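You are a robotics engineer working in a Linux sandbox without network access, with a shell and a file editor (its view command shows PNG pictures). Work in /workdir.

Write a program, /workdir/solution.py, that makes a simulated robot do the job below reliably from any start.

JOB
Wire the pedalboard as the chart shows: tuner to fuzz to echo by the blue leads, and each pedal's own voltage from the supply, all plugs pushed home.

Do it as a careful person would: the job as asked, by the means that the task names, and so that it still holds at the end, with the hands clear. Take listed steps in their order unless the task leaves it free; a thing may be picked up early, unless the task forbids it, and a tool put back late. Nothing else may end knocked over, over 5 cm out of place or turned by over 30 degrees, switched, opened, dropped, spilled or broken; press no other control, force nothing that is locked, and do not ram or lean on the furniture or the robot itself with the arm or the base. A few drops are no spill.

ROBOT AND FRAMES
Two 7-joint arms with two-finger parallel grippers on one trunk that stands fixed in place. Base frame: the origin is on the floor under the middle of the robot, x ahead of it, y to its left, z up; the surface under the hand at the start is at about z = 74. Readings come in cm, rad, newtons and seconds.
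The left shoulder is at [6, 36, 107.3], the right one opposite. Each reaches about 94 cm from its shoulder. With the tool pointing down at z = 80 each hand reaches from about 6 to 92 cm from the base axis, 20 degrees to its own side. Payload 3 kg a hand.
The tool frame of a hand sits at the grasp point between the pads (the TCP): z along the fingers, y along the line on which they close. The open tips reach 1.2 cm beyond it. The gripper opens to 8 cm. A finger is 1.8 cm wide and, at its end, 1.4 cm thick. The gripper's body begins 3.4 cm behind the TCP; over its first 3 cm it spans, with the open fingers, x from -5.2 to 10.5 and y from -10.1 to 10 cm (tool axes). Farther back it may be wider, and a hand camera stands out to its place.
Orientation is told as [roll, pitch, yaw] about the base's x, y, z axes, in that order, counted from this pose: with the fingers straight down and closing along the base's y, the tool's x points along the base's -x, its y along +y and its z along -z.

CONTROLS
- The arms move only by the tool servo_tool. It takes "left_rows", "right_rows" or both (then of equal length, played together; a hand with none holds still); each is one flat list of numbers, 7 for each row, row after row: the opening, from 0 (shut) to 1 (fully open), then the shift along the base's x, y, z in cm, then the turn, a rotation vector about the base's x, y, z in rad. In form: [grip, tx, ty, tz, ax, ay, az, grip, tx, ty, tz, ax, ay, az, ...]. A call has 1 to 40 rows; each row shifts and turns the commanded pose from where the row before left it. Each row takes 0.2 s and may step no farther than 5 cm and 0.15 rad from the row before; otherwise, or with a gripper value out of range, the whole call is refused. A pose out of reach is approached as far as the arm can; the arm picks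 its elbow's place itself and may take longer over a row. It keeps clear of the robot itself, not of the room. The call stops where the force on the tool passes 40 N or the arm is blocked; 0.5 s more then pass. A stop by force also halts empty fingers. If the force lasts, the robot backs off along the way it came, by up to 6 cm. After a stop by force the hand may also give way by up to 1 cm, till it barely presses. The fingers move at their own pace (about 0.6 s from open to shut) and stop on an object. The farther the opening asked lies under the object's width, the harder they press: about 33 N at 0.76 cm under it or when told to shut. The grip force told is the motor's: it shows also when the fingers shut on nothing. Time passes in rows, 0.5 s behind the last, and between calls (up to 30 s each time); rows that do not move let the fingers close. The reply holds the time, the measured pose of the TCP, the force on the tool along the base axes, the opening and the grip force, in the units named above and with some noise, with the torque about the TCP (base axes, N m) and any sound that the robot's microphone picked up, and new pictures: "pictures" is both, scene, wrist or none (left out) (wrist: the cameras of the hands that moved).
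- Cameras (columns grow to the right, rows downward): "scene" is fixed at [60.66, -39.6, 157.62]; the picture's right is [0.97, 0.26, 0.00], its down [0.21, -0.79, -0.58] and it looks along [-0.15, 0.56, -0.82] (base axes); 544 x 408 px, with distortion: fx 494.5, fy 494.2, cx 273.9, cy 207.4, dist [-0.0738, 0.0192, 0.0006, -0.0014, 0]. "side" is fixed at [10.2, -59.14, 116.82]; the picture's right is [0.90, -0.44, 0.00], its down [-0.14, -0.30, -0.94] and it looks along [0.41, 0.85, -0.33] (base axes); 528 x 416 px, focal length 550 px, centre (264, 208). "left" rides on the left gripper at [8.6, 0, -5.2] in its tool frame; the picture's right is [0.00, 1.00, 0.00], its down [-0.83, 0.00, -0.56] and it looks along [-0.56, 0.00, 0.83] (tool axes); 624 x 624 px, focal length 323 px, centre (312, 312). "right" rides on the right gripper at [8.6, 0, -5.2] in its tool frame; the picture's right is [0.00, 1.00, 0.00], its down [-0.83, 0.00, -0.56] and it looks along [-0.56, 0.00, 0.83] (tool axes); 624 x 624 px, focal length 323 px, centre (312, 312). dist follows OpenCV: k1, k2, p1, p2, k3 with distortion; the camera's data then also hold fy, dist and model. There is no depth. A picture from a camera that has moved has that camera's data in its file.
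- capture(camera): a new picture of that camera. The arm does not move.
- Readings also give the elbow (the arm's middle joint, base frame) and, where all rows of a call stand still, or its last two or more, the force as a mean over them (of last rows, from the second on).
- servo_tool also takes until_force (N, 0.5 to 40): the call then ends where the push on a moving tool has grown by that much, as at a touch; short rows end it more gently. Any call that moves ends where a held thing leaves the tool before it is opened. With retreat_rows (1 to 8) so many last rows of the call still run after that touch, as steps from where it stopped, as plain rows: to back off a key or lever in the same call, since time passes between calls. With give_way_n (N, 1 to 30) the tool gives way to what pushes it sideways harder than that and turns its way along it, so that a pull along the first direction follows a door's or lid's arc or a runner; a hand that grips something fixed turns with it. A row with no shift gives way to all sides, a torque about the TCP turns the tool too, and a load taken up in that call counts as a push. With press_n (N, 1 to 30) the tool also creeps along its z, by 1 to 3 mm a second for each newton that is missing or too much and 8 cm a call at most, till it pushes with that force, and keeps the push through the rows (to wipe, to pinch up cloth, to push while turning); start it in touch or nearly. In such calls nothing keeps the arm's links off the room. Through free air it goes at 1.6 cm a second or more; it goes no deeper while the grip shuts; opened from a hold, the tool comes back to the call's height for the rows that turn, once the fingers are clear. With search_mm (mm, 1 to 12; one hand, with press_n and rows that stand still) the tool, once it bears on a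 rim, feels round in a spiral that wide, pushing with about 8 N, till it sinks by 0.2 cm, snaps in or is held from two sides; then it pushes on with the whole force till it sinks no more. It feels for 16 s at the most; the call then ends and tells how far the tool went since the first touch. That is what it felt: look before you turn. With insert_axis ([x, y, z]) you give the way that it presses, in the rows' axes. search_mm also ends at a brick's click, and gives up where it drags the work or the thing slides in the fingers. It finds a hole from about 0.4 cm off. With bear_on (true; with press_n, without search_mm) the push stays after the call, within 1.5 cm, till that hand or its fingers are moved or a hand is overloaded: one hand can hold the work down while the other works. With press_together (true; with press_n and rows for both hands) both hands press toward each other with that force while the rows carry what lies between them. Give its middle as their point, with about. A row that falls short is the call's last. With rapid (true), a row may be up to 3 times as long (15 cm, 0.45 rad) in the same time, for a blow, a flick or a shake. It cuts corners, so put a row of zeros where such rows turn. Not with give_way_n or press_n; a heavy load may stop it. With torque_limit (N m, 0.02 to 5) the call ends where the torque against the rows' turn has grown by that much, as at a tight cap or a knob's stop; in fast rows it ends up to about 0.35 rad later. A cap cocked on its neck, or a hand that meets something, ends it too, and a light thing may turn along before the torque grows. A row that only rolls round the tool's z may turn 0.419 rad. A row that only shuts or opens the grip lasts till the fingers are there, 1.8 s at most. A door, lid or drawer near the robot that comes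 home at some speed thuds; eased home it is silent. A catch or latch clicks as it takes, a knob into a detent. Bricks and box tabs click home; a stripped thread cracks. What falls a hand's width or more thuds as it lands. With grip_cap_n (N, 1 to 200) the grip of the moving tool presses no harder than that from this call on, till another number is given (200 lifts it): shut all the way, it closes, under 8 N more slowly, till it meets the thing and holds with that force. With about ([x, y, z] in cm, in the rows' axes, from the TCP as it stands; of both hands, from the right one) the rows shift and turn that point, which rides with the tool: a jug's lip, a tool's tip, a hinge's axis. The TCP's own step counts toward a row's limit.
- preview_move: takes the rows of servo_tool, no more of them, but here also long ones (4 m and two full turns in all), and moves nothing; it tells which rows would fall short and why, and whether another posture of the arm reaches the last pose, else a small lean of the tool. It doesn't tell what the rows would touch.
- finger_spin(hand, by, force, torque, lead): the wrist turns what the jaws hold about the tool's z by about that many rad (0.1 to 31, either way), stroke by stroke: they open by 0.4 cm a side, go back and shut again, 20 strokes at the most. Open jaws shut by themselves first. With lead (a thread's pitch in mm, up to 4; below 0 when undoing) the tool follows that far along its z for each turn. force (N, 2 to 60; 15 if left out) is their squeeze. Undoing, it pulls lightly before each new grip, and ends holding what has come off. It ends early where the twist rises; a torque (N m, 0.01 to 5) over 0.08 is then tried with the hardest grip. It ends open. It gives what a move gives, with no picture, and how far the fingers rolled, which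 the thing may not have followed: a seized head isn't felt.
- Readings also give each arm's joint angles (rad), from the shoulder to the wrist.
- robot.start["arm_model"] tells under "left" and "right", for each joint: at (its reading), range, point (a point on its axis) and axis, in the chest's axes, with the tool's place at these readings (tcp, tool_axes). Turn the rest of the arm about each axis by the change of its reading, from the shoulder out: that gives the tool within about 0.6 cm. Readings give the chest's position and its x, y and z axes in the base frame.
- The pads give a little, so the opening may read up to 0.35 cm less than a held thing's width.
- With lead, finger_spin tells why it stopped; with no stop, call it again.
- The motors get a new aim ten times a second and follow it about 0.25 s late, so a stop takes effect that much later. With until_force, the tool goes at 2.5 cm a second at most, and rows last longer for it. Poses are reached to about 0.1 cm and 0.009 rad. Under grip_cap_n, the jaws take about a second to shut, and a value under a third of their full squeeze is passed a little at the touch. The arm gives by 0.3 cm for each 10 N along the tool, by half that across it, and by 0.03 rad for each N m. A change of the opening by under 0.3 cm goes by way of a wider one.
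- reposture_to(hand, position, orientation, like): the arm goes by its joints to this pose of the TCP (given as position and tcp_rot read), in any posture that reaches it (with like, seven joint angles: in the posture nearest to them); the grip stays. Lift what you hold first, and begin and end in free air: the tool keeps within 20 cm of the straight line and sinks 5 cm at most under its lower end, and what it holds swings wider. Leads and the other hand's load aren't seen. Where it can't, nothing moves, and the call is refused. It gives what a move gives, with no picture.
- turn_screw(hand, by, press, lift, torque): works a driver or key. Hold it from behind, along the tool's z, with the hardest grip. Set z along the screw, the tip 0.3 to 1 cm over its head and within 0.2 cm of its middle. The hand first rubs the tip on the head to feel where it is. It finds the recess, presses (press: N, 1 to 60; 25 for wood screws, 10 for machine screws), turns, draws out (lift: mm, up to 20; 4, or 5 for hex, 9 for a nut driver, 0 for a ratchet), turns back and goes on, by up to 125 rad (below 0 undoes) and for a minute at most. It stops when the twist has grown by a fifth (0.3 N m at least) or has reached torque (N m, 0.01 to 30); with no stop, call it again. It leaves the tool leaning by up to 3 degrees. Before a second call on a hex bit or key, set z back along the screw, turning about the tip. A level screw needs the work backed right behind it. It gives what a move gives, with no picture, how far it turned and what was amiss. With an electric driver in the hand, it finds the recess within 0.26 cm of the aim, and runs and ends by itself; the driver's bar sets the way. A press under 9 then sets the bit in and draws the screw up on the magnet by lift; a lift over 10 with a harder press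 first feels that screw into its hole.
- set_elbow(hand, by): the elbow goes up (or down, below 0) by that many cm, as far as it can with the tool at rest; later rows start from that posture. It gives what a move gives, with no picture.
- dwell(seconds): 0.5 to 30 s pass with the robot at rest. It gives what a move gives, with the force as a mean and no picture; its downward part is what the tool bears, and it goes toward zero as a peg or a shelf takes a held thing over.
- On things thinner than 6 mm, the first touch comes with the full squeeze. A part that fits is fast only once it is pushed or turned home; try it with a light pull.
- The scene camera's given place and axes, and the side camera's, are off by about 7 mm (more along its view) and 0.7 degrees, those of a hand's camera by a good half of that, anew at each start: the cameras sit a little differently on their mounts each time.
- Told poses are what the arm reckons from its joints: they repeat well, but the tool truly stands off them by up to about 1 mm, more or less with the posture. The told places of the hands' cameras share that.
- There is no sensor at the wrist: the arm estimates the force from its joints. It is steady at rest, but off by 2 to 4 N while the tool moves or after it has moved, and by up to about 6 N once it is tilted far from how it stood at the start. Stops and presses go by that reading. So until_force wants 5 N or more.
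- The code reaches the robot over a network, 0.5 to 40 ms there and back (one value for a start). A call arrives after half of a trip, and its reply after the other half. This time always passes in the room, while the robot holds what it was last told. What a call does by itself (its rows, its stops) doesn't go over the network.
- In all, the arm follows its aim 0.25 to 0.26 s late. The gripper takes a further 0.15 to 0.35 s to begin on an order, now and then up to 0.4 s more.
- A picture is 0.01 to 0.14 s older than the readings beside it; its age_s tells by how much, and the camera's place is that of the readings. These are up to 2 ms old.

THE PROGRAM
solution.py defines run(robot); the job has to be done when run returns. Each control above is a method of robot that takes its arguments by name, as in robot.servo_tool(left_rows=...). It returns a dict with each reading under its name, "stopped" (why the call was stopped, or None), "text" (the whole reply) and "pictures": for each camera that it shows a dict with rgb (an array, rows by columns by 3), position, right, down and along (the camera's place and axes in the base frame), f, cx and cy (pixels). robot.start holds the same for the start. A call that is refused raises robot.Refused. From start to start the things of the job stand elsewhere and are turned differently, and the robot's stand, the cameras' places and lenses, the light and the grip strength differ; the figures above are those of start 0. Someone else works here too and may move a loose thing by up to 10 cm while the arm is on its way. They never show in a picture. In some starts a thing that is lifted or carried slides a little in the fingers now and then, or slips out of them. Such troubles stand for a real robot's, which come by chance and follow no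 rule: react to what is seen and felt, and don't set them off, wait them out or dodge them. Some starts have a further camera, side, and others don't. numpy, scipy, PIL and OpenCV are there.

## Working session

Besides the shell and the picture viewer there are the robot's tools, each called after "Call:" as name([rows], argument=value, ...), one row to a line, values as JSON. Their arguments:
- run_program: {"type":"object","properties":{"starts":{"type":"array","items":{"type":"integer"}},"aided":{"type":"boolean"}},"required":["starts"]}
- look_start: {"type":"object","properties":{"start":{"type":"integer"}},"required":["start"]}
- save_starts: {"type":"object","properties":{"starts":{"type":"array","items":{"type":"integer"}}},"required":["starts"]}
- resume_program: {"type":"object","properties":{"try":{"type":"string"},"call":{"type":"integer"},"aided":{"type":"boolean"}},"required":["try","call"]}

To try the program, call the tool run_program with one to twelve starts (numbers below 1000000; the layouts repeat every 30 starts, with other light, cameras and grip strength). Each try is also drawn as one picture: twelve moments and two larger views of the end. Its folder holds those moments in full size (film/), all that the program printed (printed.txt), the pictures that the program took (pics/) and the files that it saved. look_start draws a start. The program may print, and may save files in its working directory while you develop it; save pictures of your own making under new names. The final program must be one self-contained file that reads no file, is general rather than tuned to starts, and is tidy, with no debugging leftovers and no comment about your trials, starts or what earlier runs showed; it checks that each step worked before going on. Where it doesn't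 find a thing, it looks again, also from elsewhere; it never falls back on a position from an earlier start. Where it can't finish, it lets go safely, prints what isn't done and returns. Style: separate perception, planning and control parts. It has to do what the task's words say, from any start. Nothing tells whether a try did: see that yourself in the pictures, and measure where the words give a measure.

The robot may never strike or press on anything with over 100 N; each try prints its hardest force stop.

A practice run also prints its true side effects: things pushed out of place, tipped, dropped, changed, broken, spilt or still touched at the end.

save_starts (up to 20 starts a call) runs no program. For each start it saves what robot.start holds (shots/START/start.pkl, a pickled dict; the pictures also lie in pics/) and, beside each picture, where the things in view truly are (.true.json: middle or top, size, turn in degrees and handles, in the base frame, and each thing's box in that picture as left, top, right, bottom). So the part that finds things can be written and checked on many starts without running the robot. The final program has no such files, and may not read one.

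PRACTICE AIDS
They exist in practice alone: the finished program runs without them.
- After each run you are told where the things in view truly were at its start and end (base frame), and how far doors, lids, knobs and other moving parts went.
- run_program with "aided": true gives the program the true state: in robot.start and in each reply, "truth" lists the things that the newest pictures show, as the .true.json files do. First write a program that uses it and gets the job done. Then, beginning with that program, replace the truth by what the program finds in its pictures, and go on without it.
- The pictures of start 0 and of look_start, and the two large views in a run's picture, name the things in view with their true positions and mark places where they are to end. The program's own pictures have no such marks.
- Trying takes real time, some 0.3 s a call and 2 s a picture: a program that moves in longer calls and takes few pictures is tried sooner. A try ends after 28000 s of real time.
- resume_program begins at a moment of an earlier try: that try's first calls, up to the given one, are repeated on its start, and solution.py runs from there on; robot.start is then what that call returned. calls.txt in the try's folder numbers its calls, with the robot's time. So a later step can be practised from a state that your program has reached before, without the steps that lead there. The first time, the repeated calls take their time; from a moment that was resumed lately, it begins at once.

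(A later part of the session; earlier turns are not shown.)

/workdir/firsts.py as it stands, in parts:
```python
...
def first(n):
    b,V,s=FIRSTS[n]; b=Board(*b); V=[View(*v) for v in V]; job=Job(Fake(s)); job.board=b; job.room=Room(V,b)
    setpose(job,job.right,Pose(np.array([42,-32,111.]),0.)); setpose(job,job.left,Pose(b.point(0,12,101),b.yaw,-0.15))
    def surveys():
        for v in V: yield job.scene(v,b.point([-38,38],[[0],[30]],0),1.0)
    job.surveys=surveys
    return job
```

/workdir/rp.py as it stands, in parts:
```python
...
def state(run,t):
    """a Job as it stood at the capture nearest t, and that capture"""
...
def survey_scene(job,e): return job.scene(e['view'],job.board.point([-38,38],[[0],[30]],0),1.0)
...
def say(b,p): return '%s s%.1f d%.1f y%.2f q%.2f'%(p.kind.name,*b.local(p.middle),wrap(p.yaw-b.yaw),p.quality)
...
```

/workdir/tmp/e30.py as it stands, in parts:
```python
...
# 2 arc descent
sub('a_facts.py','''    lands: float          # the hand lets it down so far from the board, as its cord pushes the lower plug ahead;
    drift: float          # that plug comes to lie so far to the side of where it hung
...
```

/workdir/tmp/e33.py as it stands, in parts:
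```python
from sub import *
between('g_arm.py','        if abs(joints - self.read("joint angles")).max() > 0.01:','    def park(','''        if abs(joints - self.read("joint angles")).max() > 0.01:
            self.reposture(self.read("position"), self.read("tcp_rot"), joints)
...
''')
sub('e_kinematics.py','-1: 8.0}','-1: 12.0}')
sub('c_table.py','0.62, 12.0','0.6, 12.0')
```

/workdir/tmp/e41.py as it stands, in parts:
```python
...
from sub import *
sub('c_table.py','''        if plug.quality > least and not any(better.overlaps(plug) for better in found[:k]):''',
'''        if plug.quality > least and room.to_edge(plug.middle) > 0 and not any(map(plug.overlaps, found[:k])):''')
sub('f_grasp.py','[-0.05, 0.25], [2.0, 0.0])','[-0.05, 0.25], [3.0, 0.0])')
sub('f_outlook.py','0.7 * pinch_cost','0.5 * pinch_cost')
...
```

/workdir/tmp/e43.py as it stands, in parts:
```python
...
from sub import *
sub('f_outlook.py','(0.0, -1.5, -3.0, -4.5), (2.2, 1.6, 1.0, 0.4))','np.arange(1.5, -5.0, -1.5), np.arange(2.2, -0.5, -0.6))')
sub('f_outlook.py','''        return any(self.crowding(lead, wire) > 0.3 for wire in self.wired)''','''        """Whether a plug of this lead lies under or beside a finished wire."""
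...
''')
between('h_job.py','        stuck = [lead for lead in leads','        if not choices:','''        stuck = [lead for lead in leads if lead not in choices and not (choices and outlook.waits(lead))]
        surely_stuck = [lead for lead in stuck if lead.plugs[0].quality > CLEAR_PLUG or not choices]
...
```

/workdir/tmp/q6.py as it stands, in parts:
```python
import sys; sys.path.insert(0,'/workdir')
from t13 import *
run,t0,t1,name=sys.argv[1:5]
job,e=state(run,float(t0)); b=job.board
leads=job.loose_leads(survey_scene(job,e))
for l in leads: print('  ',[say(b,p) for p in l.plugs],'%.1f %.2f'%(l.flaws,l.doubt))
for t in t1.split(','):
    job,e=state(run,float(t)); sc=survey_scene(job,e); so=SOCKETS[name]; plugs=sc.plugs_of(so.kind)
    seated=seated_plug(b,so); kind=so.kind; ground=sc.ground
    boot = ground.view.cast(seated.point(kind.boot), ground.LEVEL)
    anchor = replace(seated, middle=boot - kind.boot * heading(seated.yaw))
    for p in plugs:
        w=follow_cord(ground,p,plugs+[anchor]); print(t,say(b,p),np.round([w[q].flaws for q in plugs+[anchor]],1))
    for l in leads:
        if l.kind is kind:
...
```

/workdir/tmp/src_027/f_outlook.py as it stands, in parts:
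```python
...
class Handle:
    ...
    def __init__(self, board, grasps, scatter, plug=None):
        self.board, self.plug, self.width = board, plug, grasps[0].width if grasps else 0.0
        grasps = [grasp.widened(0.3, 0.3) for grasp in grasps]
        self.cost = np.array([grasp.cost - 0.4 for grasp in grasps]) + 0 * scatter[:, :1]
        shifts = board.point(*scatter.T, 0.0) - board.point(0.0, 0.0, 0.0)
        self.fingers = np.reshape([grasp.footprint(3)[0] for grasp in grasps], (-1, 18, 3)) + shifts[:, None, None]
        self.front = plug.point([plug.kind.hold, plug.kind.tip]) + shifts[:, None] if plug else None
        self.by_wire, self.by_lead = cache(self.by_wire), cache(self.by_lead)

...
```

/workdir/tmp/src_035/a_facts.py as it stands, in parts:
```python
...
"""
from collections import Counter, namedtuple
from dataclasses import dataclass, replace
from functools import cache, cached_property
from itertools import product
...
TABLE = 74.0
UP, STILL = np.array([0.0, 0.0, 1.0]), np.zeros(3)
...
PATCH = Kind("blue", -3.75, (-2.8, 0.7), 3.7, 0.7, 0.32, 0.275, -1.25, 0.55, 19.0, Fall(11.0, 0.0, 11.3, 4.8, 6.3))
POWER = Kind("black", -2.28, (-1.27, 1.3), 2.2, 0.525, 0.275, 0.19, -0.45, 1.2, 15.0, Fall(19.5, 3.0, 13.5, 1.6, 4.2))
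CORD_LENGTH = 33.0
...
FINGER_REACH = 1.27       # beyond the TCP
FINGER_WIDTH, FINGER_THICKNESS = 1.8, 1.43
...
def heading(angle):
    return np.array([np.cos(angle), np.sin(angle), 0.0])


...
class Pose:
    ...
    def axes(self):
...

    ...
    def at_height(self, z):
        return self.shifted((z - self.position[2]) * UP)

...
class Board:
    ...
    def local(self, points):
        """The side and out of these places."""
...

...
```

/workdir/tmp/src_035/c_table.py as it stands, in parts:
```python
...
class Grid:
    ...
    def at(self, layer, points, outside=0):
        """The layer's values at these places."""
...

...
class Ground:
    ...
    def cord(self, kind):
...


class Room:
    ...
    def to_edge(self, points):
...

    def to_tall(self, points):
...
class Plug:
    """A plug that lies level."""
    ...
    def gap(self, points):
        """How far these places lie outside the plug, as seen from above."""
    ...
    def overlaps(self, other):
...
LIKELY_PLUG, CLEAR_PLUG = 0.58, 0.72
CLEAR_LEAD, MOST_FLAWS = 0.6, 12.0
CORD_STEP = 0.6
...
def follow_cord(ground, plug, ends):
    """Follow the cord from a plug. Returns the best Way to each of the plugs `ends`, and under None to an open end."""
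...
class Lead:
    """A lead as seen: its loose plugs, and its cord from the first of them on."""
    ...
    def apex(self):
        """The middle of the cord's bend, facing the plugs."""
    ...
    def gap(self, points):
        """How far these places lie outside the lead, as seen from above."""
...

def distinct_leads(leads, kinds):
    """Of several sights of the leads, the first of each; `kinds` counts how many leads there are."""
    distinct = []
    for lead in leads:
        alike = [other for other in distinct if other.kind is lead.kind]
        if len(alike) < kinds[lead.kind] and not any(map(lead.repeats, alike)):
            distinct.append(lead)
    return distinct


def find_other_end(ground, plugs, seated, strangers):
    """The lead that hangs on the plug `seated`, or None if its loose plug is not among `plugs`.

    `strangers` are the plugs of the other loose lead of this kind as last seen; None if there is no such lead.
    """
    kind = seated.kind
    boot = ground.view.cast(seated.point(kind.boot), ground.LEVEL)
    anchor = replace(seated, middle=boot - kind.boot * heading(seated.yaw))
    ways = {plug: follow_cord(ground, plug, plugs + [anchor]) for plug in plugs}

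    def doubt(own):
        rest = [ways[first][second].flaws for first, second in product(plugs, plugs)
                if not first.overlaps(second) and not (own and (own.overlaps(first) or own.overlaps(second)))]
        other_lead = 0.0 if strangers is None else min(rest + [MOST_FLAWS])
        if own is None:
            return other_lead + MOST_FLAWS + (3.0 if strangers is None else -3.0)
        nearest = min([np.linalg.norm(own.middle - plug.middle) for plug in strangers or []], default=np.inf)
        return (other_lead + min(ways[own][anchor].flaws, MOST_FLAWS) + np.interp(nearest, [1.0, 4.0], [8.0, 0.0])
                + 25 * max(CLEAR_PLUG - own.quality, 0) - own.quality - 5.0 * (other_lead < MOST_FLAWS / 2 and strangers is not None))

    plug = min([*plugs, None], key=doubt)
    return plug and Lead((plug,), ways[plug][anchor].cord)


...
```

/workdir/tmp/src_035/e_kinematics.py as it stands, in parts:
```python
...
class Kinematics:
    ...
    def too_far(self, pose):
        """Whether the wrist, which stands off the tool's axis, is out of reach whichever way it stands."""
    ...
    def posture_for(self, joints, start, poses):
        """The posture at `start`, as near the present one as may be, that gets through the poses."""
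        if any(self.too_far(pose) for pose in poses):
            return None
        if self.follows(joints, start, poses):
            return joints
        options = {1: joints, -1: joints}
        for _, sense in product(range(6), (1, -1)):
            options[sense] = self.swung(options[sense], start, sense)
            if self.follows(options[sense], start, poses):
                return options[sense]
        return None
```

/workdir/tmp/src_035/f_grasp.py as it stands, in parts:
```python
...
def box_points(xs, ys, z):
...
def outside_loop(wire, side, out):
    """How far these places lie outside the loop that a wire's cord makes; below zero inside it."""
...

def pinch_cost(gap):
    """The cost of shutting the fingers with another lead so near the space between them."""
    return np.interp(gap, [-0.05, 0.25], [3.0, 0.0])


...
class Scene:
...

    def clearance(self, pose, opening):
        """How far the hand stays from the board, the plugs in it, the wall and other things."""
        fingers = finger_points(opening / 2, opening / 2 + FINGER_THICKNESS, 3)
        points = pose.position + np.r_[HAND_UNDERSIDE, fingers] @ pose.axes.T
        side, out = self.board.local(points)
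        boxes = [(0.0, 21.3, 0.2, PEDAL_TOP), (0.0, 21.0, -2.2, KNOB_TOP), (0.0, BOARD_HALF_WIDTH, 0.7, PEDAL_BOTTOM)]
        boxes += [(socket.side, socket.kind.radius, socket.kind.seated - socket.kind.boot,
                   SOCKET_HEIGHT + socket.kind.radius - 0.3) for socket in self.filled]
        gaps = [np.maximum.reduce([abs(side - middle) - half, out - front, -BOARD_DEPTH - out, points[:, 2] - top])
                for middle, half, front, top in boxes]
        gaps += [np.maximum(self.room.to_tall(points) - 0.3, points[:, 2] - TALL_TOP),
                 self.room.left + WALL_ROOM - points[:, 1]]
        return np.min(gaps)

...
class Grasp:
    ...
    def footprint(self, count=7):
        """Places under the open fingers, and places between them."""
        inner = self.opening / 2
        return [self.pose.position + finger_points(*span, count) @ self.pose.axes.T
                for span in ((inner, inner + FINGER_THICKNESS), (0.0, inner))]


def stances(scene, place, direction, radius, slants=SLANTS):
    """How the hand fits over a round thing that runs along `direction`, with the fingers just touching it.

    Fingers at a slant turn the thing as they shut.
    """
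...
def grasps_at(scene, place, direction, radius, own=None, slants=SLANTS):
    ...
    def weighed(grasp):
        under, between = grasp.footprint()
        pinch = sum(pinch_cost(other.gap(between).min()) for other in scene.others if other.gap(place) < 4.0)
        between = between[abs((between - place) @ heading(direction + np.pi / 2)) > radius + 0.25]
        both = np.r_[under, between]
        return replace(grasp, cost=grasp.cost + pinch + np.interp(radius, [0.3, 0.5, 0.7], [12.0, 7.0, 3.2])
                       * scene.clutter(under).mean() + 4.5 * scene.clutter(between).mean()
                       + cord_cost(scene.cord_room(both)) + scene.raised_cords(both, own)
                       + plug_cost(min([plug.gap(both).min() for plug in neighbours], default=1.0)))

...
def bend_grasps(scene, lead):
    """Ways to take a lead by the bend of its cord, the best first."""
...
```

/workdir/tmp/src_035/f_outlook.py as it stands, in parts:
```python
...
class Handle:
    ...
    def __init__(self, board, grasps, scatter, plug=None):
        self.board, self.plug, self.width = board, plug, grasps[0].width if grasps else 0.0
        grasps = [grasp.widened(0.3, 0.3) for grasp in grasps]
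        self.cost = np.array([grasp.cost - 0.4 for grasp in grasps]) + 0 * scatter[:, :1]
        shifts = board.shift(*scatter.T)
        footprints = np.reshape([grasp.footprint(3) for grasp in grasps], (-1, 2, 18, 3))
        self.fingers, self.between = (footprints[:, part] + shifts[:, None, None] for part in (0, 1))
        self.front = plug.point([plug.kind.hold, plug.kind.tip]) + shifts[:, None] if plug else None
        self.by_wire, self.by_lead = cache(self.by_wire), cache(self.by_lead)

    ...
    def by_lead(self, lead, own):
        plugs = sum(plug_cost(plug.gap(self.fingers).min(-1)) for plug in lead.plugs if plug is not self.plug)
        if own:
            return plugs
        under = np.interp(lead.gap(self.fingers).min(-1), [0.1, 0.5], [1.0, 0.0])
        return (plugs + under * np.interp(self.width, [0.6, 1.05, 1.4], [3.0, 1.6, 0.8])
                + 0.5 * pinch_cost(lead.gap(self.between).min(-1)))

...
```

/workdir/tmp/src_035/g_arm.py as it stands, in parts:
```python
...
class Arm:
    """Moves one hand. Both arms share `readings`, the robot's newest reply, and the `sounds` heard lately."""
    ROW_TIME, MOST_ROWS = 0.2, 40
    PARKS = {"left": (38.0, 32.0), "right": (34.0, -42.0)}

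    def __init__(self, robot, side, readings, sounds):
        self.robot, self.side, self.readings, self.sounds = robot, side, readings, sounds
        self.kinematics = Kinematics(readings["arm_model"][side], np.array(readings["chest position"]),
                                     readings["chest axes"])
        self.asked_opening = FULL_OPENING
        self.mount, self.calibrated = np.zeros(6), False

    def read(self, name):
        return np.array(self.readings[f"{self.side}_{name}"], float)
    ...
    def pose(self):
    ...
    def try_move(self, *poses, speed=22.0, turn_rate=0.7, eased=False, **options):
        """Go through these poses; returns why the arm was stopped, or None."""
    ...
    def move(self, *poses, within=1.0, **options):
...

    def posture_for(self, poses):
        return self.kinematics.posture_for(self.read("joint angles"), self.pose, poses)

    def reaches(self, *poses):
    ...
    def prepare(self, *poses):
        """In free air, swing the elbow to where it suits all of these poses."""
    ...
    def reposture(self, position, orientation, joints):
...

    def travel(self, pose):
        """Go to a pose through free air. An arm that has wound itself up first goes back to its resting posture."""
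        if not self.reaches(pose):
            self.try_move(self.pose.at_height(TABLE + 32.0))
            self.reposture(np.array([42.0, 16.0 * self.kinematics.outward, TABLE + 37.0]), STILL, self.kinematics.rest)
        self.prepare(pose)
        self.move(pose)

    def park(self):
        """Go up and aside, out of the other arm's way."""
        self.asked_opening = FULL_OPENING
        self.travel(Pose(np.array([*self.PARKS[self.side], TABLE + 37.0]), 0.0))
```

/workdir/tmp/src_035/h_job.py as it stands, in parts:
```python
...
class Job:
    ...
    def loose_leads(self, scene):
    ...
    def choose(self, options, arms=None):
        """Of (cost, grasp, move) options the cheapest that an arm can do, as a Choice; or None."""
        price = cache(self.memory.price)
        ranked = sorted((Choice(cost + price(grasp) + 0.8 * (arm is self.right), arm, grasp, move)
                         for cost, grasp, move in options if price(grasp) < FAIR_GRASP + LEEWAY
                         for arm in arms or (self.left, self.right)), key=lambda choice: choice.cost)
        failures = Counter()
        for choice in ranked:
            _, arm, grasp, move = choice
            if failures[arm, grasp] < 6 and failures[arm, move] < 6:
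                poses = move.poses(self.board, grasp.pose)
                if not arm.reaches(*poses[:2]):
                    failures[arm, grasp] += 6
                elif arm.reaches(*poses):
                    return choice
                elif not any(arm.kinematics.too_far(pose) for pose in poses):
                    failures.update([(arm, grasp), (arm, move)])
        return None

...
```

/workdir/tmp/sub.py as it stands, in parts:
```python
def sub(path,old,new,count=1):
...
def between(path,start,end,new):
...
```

View /workdir/tmp/a.png

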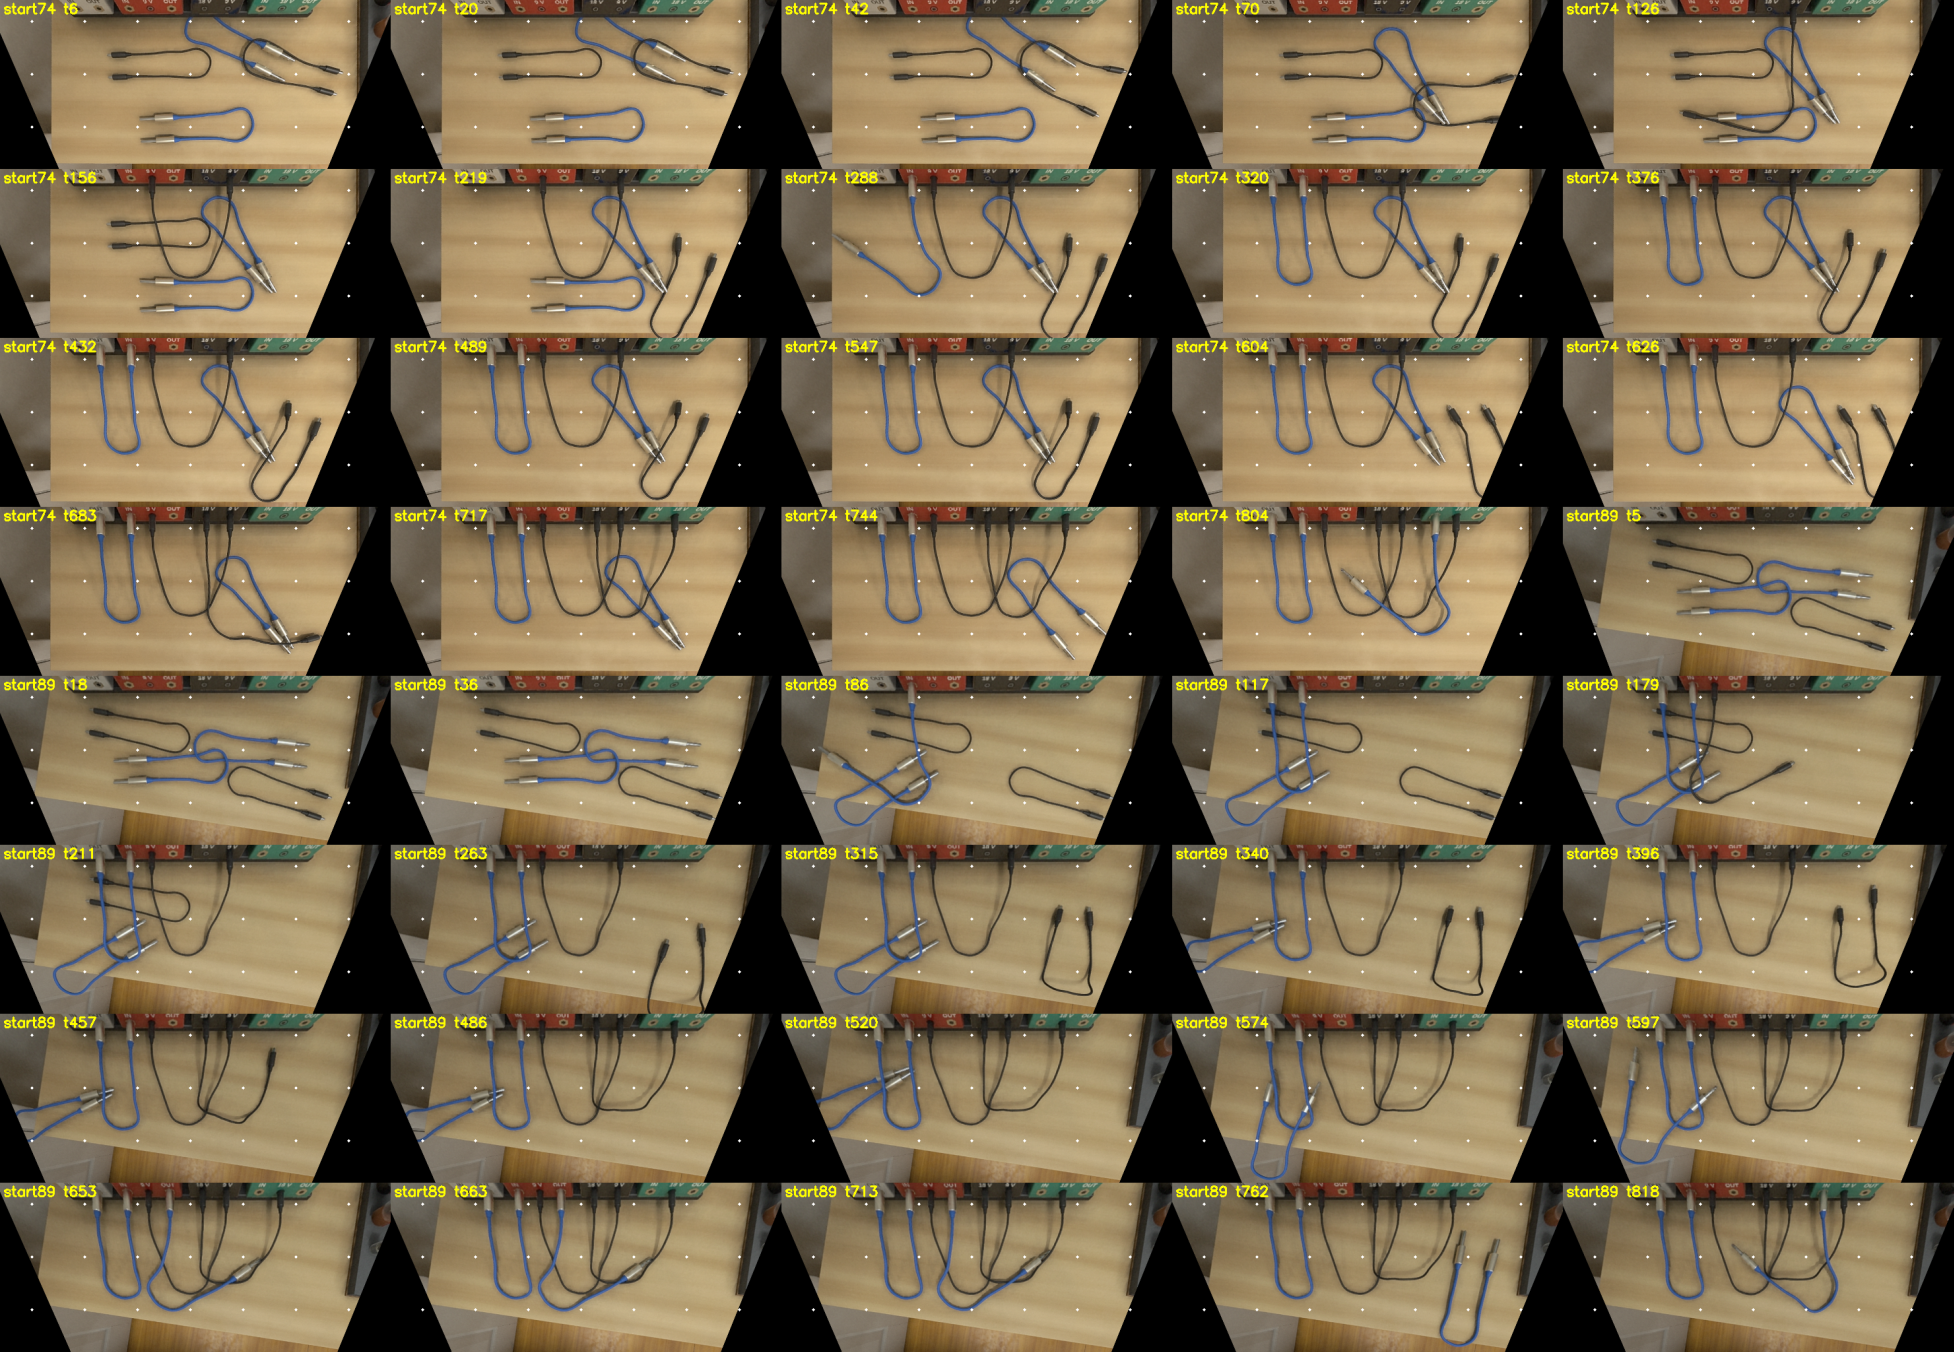

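```bash
cd /workdir && cat tmp/sub.py && cat > tmp/e50.py <<'E'
import sys; sys.path.insert(0,'/workdir/tmp')
from sub import *
# ---- arm
sub('a_facts.py','from collections import Counter, namedtuple\n','from collections import Counter, namedtuple\nfrom contextlib import suppress\n')
sub('g_arm.py','''    PARKS = {"left": (38.0, 32.0), "right": (34.0, -42.0)}
''','''    PARKS = {"left": (38.0, 32.0), "right": (34.0, -42.0)}
    HANDS_APART = 23.0
''')
sub('g_arm.py','''    def posture_for(self, poses):
        return self.kinematics.posture_for(self.read("joint angles"), self.pose, poses)
''','''    def barred(self, pose):
        """Whether this pose is plainly out of reach, or too near where the other hand is parked."""
        hand = pose.position - [[0.0], [15.0]] * pose.axes[:, 2]
        other = self.PARKS["right" if self.side == "left" else "left"]
        return self.kinematics.too_far(pose) or np.linalg.norm(hand[:, :2] - other, axis=1).min() < self.HANDS_APART

    def posture_for(self, poses):
        if any(map(self.barred, poses)):
            return None
        return self.kinematics.posture_for(self.read("joint angles"), self.pose, poses)
''')
sub('e_kinematics.py','''        if any(self.too_far(pose) for pose in poses):
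            return None
''','')
sub('h_job.py','elif not any(arm.kinematics.too_far(pose) for pose in poses):','elif not any(map(arm.barred, poses)):')
between('g_arm.py','    def travel(self, pose):','    def park(self):','''    def travel(self, pose):
        """Go to a pose through free air. An arm that has wound itself up first goes back to its resting posture.

        Where no change of posture is to be had, the arm finds its own way.
        """
        rest = np.array([42.0, 16.0 * self.kinematics.outward, TABLE + 37.0])
        with suppress(Trouble, self.robot.Refused):
            if not self.reaches(pose):
                self.try_move(self.pose.at_height(TABLE + 32.0))
                self.reposture(rest, STILL, self.kinematics.rest)
            self.prepare(pose)
        self.move(pose)

''')
# ---- pinch
sub('f_grasp.py','''def pinch_cost(gap):
    """The cost of shutting the fingers with another lead so near the space between them."""
    return np.interp(gap, [-0.05, 0.25], [3.0, 0.0])
''','''def pinch_cost(lead, gates):
    """The cost of shutting the fingers where another lead runs lengthwise between them, through both gates."""
    return np.interp(lead.gap(gates).min(-1).max(-1), [0.0, 0.3], [3.0, 0.0])
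''')
sub('f_grasp.py','''                for span in ((inner, inner + FINGER_THICKNESS), (0.0, inner))]
''','''                for span in ((inner, inner + FINGER_THICKNESS), (0.0, inner))]

    def gates(self):
        """Two rows of places across the gap between the fingers, near their front and their rear edge."""
        places = box_points([-0.7, 0.7], np.linspace(-0.5, 0.5, 9) * self.opening, FINGER_REACH)
        return self.pose.position + places.reshape(2, 9, 3) @ self.pose.axes.T
''')
sub('f_grasp.py','pinch_cost(other.gap(between).min()) for other','pinch_cost(other, grasp.gates()) for other')
sub('f_outlook.py','''        footprints = np.reshape([grasp.footprint(3) for grasp in grasps], (-1, 2, 18, 3))
        self.fingers, self.between = (footprints[:, part] + shifts[:, None, None] for part in (0, 1))
''','''        self.fingers = np.reshape([grasp.footprint(3)[0] for grasp in grasps], (-1, 18, 3)) + shifts[:, None, None]
        self.gates = np.reshape([grasp.gates() for grasp in grasps], (-1, 2, 9, 3)) + shifts[:, None, None, None]
''')
sub('f_outlook.py','0.5 * pinch_cost(lead.gap(self.between).min(-1)))','0.5 * pinch_cost(lead, self.gates))')
# ---- other end
between('c_table.py','    def doubt(own):','    plug = min([*plugs, None], key=doubt)','''    def other_lead(own):
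        """How badly the plugs but this one make up the other loose lead."""
        rest = [plug for plug in plugs if not (own and own.overlaps(plug))]
        if strangers is None or strangers and all(any(map(old.same_as, rest)) for old in strangers):
            return 0.0
        return min([MOST_FLAWS] + [ways[first][second].flaws for first, second in product(rest, rest)
                                   if not first.overlaps(second)])

    def doubt(own):
        flaws = other_lead(own)
        if own is None:
            return flaws + MOST_FLAWS + (3.0 if strangers is None else -3.0)
        nearest = min([np.linalg.norm(own.middle - plug.middle) for plug in strangers or []], default=np.inf)
        return (flaws + min(ways[own][anchor].flaws, MOST_FLAWS) + np.interp(nearest, [1.0, 4.0], [8.0, 0.0])
                + 25 * max(CLEAR_PLUG - own.quality, 0) - own.quality
                - 5.0 * (flaws < MOST_FLAWS / 2 and strangers is not None))

''')
E
python tmp/e50.py && python build.py && python tmp/q6.py 035_start81 103 168,170 'supply 18 V' | grep strangers; ls; cat tmp/oe.py
```

```text
def sub(path,old,new,count=1):
    path='/workdir/src/'+path
    s=open(path).read(); assert old in s,(path,old); open(path,'w').write(s.replace(old,new,count))
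def between(path,start,end,new):
    path='/workdir/src/'+path
    s=open(path).read(); i=s.index(start); j=s.index(end,i) if end else len(s); open(path,'w').write(s[:i]+new+s[j:])
   strangers black s-28.6 d14.8 y-1.45 q0.92 -> black s10.7 d8.2 y0.55 q0.72
   strangers black s11.0 d10.6 y1.07 q0.78 -> black s-15.3 d14.2 y-1.16 q0.88
   strangers black s-28.6 d14.8 y-1.45 q0.92 -> black s10.6 d8.1 y0.58 q0.77
   strangers black s11.0 d10.6 y1.07 q0.78 -> black s-15.7 d13.9 y-1.19 q0.85
ba.py
ba2.py
build.py
coarse.py
data.py
dev.py
dev_survey.py
devkit.py
ev.py
explore_lib.py
firsts.py
kin_test.py
lib.py
pics
plot_layouts.py
rect.py
rect2.py
resume.py
rp.py
runs
shots
show.py
solution.py
src
start0
t1.py
t10.py
t11.py
t12.py
t13.py
t2.py
t3.py
t4.py
t5.py
t6.py
t7.py
t8.py
t9.py
tmp
tools.py
tr.py
v.py
x_common.py
x_data.py
x_land.py
x_land16.py
x_landb.py
x_pow.py
x_same.py
x_swing.py
import sys; sys.path.insert(0,'/workdir')
from rp import *
for run,ts in (('014_start0',(209,212,215,250)),('014_start2',(53,)),('014_start7',(142,203,245)),('013_start7',(58,129,131,142,201)),('013_start1',(55,114,167))):
  for t in ts:
    job,e=state(run,t); b=job.board; sc=survey_scene(job,e)
    w=[w for w in job.open_wires() if job.filled.intersection(w)][0]; done,s=sorted(w,key=lambda s:s not in job.filled)
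    last=sum(w[0].kind is s.kind for w in job.open_wires())==1
    l=find_other_end(sc.ground,[p for p in sc.plugs if p.kind is s.kind],seated_plug(b,done),None if last else [])
    print(run,t,done.name,last,l and say(b,l.plugs[0]))
```

```bash
cd /workdir && cat > tmp/e51.py <<'E'
import sys; sys.path.insert(0,'/workdir/tmp')
from sub import *
sub('c_table.py','''def distinct_leads(leads, kinds):''','''def find_by_bend(ground, kind, where):
    """A lead whose plugs are not to be made out, by a bend of its cord in the mask `where`; or None."""
    layer, arc = ground.cord(kind), np.linspace(-1.4, 1.4, 15)
    apexes = ground.places[where & (layer > 0.7)]
    best, lead = 0.7, None
    for yaw, radius in product(np.radians(np.arange(0, 360, 15)), np.arange(1.4, 3.1, 0.4)):
        centres, spokes = apexes + radius * heading(yaw), np.array([-heading(yaw + turn) for turn in arc])
        on, inside = (ground.grid.at(layer, centres[:, None] + out * spokes).mean(1) for out in (radius, radius - 0.7))
        if (on - inside).max(initial=0.0) > best:
            best, lead = (on - inside).max(), (apexes[(on - inside).argmax()], yaw)
    if lead is None:
        return None
    (apex, yaw), legs, plugs = lead, [], []
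    for way in (yaw + np.pi / 2, yaw - np.pi / 2):
        leg = follow_cord(ground, Plug(kind, apex + kind.boot * heading(way), way), [])[None].cord
        legs.append(leg[:int(CORD_LENGTH / 2 / CORD_STEP) + 1])
        end = np.arctan2(*(legs[-1][-1] - legs[-1][-4])[::-1])
        plugs.append(Plug(kind, np.r_[legs[-1][-1], TABLE] - kind.boot * heading(end), end, quality=0.0))
    return Lead(tuple(plugs), np.r_[legs[0][::-1], legs[1][1:]])


def distinct_leads(leads, kinds):''')
sub('c_table.py',"apex + kind.boot * heading(way), way), [])","apex - kind.boot * heading(way), way), [])")
sub('f_grasp.py','''    def clearance(self, pose, opening):''','''    def unclaimed(self, kind, leads):
        """A mask of the table, without the places where a wire or one of these leads has a cord of this kind."""
        places = self.ground.places
        return np.all([self.room.to_edge(places) > -0.5, self.room.to_tall(places) > 1.0]
                      + [outside_loop(wire, *self.board.local(places)) > 2.0 for wire in self.wires if wire[0].kind is kind]
                      + [lead.gap(places) > 1.0 for lead in leads if lead.kind is kind], 0)

    def clearance(self, pose, opening):''')
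E
python tmp/e51.py && python build.py && cat > tmp/q7.py <<'E'
import sys; sys.path.insert(0,'/workdir')
from t13 import *
import time
for a in sys.argv[1:]:
    run,t=a.split(':')
    job,e=state(run,float(t)); b=job.board; sc=survey_scene(job,e); leads=job.loose_leads(sc)
    for kind in (PATCH,POWER):
        for known in (leads,[]):
            t0=time.time(); l=find_by_bend(sc.ground,kind,sc.unclaimed(kind,known))
            print(a,kind.name,len([x for x in known if x.kind is kind]),l and ([say(b,p) for p in l.plugs],np.round(b.local(l.apex.position),1),len(bend_grasps(sc,l))),'%.1f'%(time.time()-t0))
E
python tmp/q7.py 035_start69:246 035_start69:340 035_start89:486 035_start81:532 035_start77:617 035_start79:689
```

```text
035_start69:246 blue 1 None 0.2
035_start69:246 blue 0 (['blue s24.5 d12.1 y1.13 q0.00', 'blue s22.8 d16.8 y1.02 q0.00'], array([ 7.7, 21.8]), 22) 0.2
035_start69:246 black 0 (['black s-9.8 d16.7 y-1.49 q0.00', 'black s-7.7 d16.6 y-2.08 q0.00'], array([ 7.7, 17.7]), 39) 0.2
035_start69:246 black 0 (['black s-9.8 d16.7 y-1.49 q0.00', 'black s-7.7 d16.6 y-2.08 q0.00'], array([ 7.7, 17.7]), 39) 0.3
035_start69:340 blue 0 None 0.0
035_start69:340 blue 0 None 0.0
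035_start69:340 black 0 (['black s-10.6 d17.1 y-1.64 q0.00', 'black s-7.4 d15.6 y-1.84 q0.00'], array([ 7.3, 18.4]), 34) 0.2
035_start69:340 black 0 (['black s-10.6 d17.1 y-1.64 q0.00', 'black s-7.4 d15.6 y-1.84 q0.00'], array([ 7.3, 18.4]), 34) 0.2
035_start89:486 blue 0 None 0.1
035_start89:486 blue 0 None 0.1
035_start89:486 black 0 None 0.0
035_start89:486 black 0 None 0.0
035_start81:532 blue 1 None 0.1
035_start81:532 blue 0 (['blue s3.7 d-3.7 y0.06 q0.00', 'blue s16.0 d18.4 y1.51 q0.00'], array([ 0.2, 15.6]), 10) 0.2
035_start81:532 black 0 (['black s-9.4 d15.2 y-0.31 q0.00', 'black s-8.3 d16.8 y-1.63 q0.00'], array([ 4.5, 19.5]), 38) 0.3
035_start81:532 black 0 (['black s-9.4 d15.2 y-0.31 q0.00', 'black s-8.3 d16.8 y-1.63 q0.00'], array([ 4.5, 19.5]), 38) 0.3
035_start77:617 blue 1 (['blue s1.3 d-5.5 y0.91 q0.00', 'blue s-30.8 d17.1 y-1.97 q0.00'], array([-13.8,   7.6]), 0) 0.2
035_start77:617 blue 0 (['blue s1.0 d15.4 y1.37 q0.00', 'blue s-29.3 d18.8 y-2.10 q0.00'], array([-13.5,   7.2]), 0) 0.2
035_start77:617 black 1 None 0.1
035_start77:617 black 0 (['black s-12.9 d9.2 y0.30 q0.00', 'black s-15.6 d14.1 y-2.43 q0.00'], array([-1.9, 13.9]), 0) 0.2
035_start79:689 blue 0 None 0.0
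035_start79:689 blue 0 None 0.0
035_start79:689 black 0 (['black s-17.8 d12.2 y-0.82 q0.00', 'black s6.8 d4.9 y0.27 q0.00'], array([-1.9, 20.5]), 18) 0.3
035_start79:689 black 0 (['black s-17.8 d12.2 y-0.82 q0.00', 'black s6.8 d4.9 y0.27 q0.00'], array([-1.9, 20.5]), 18) 0.3
```

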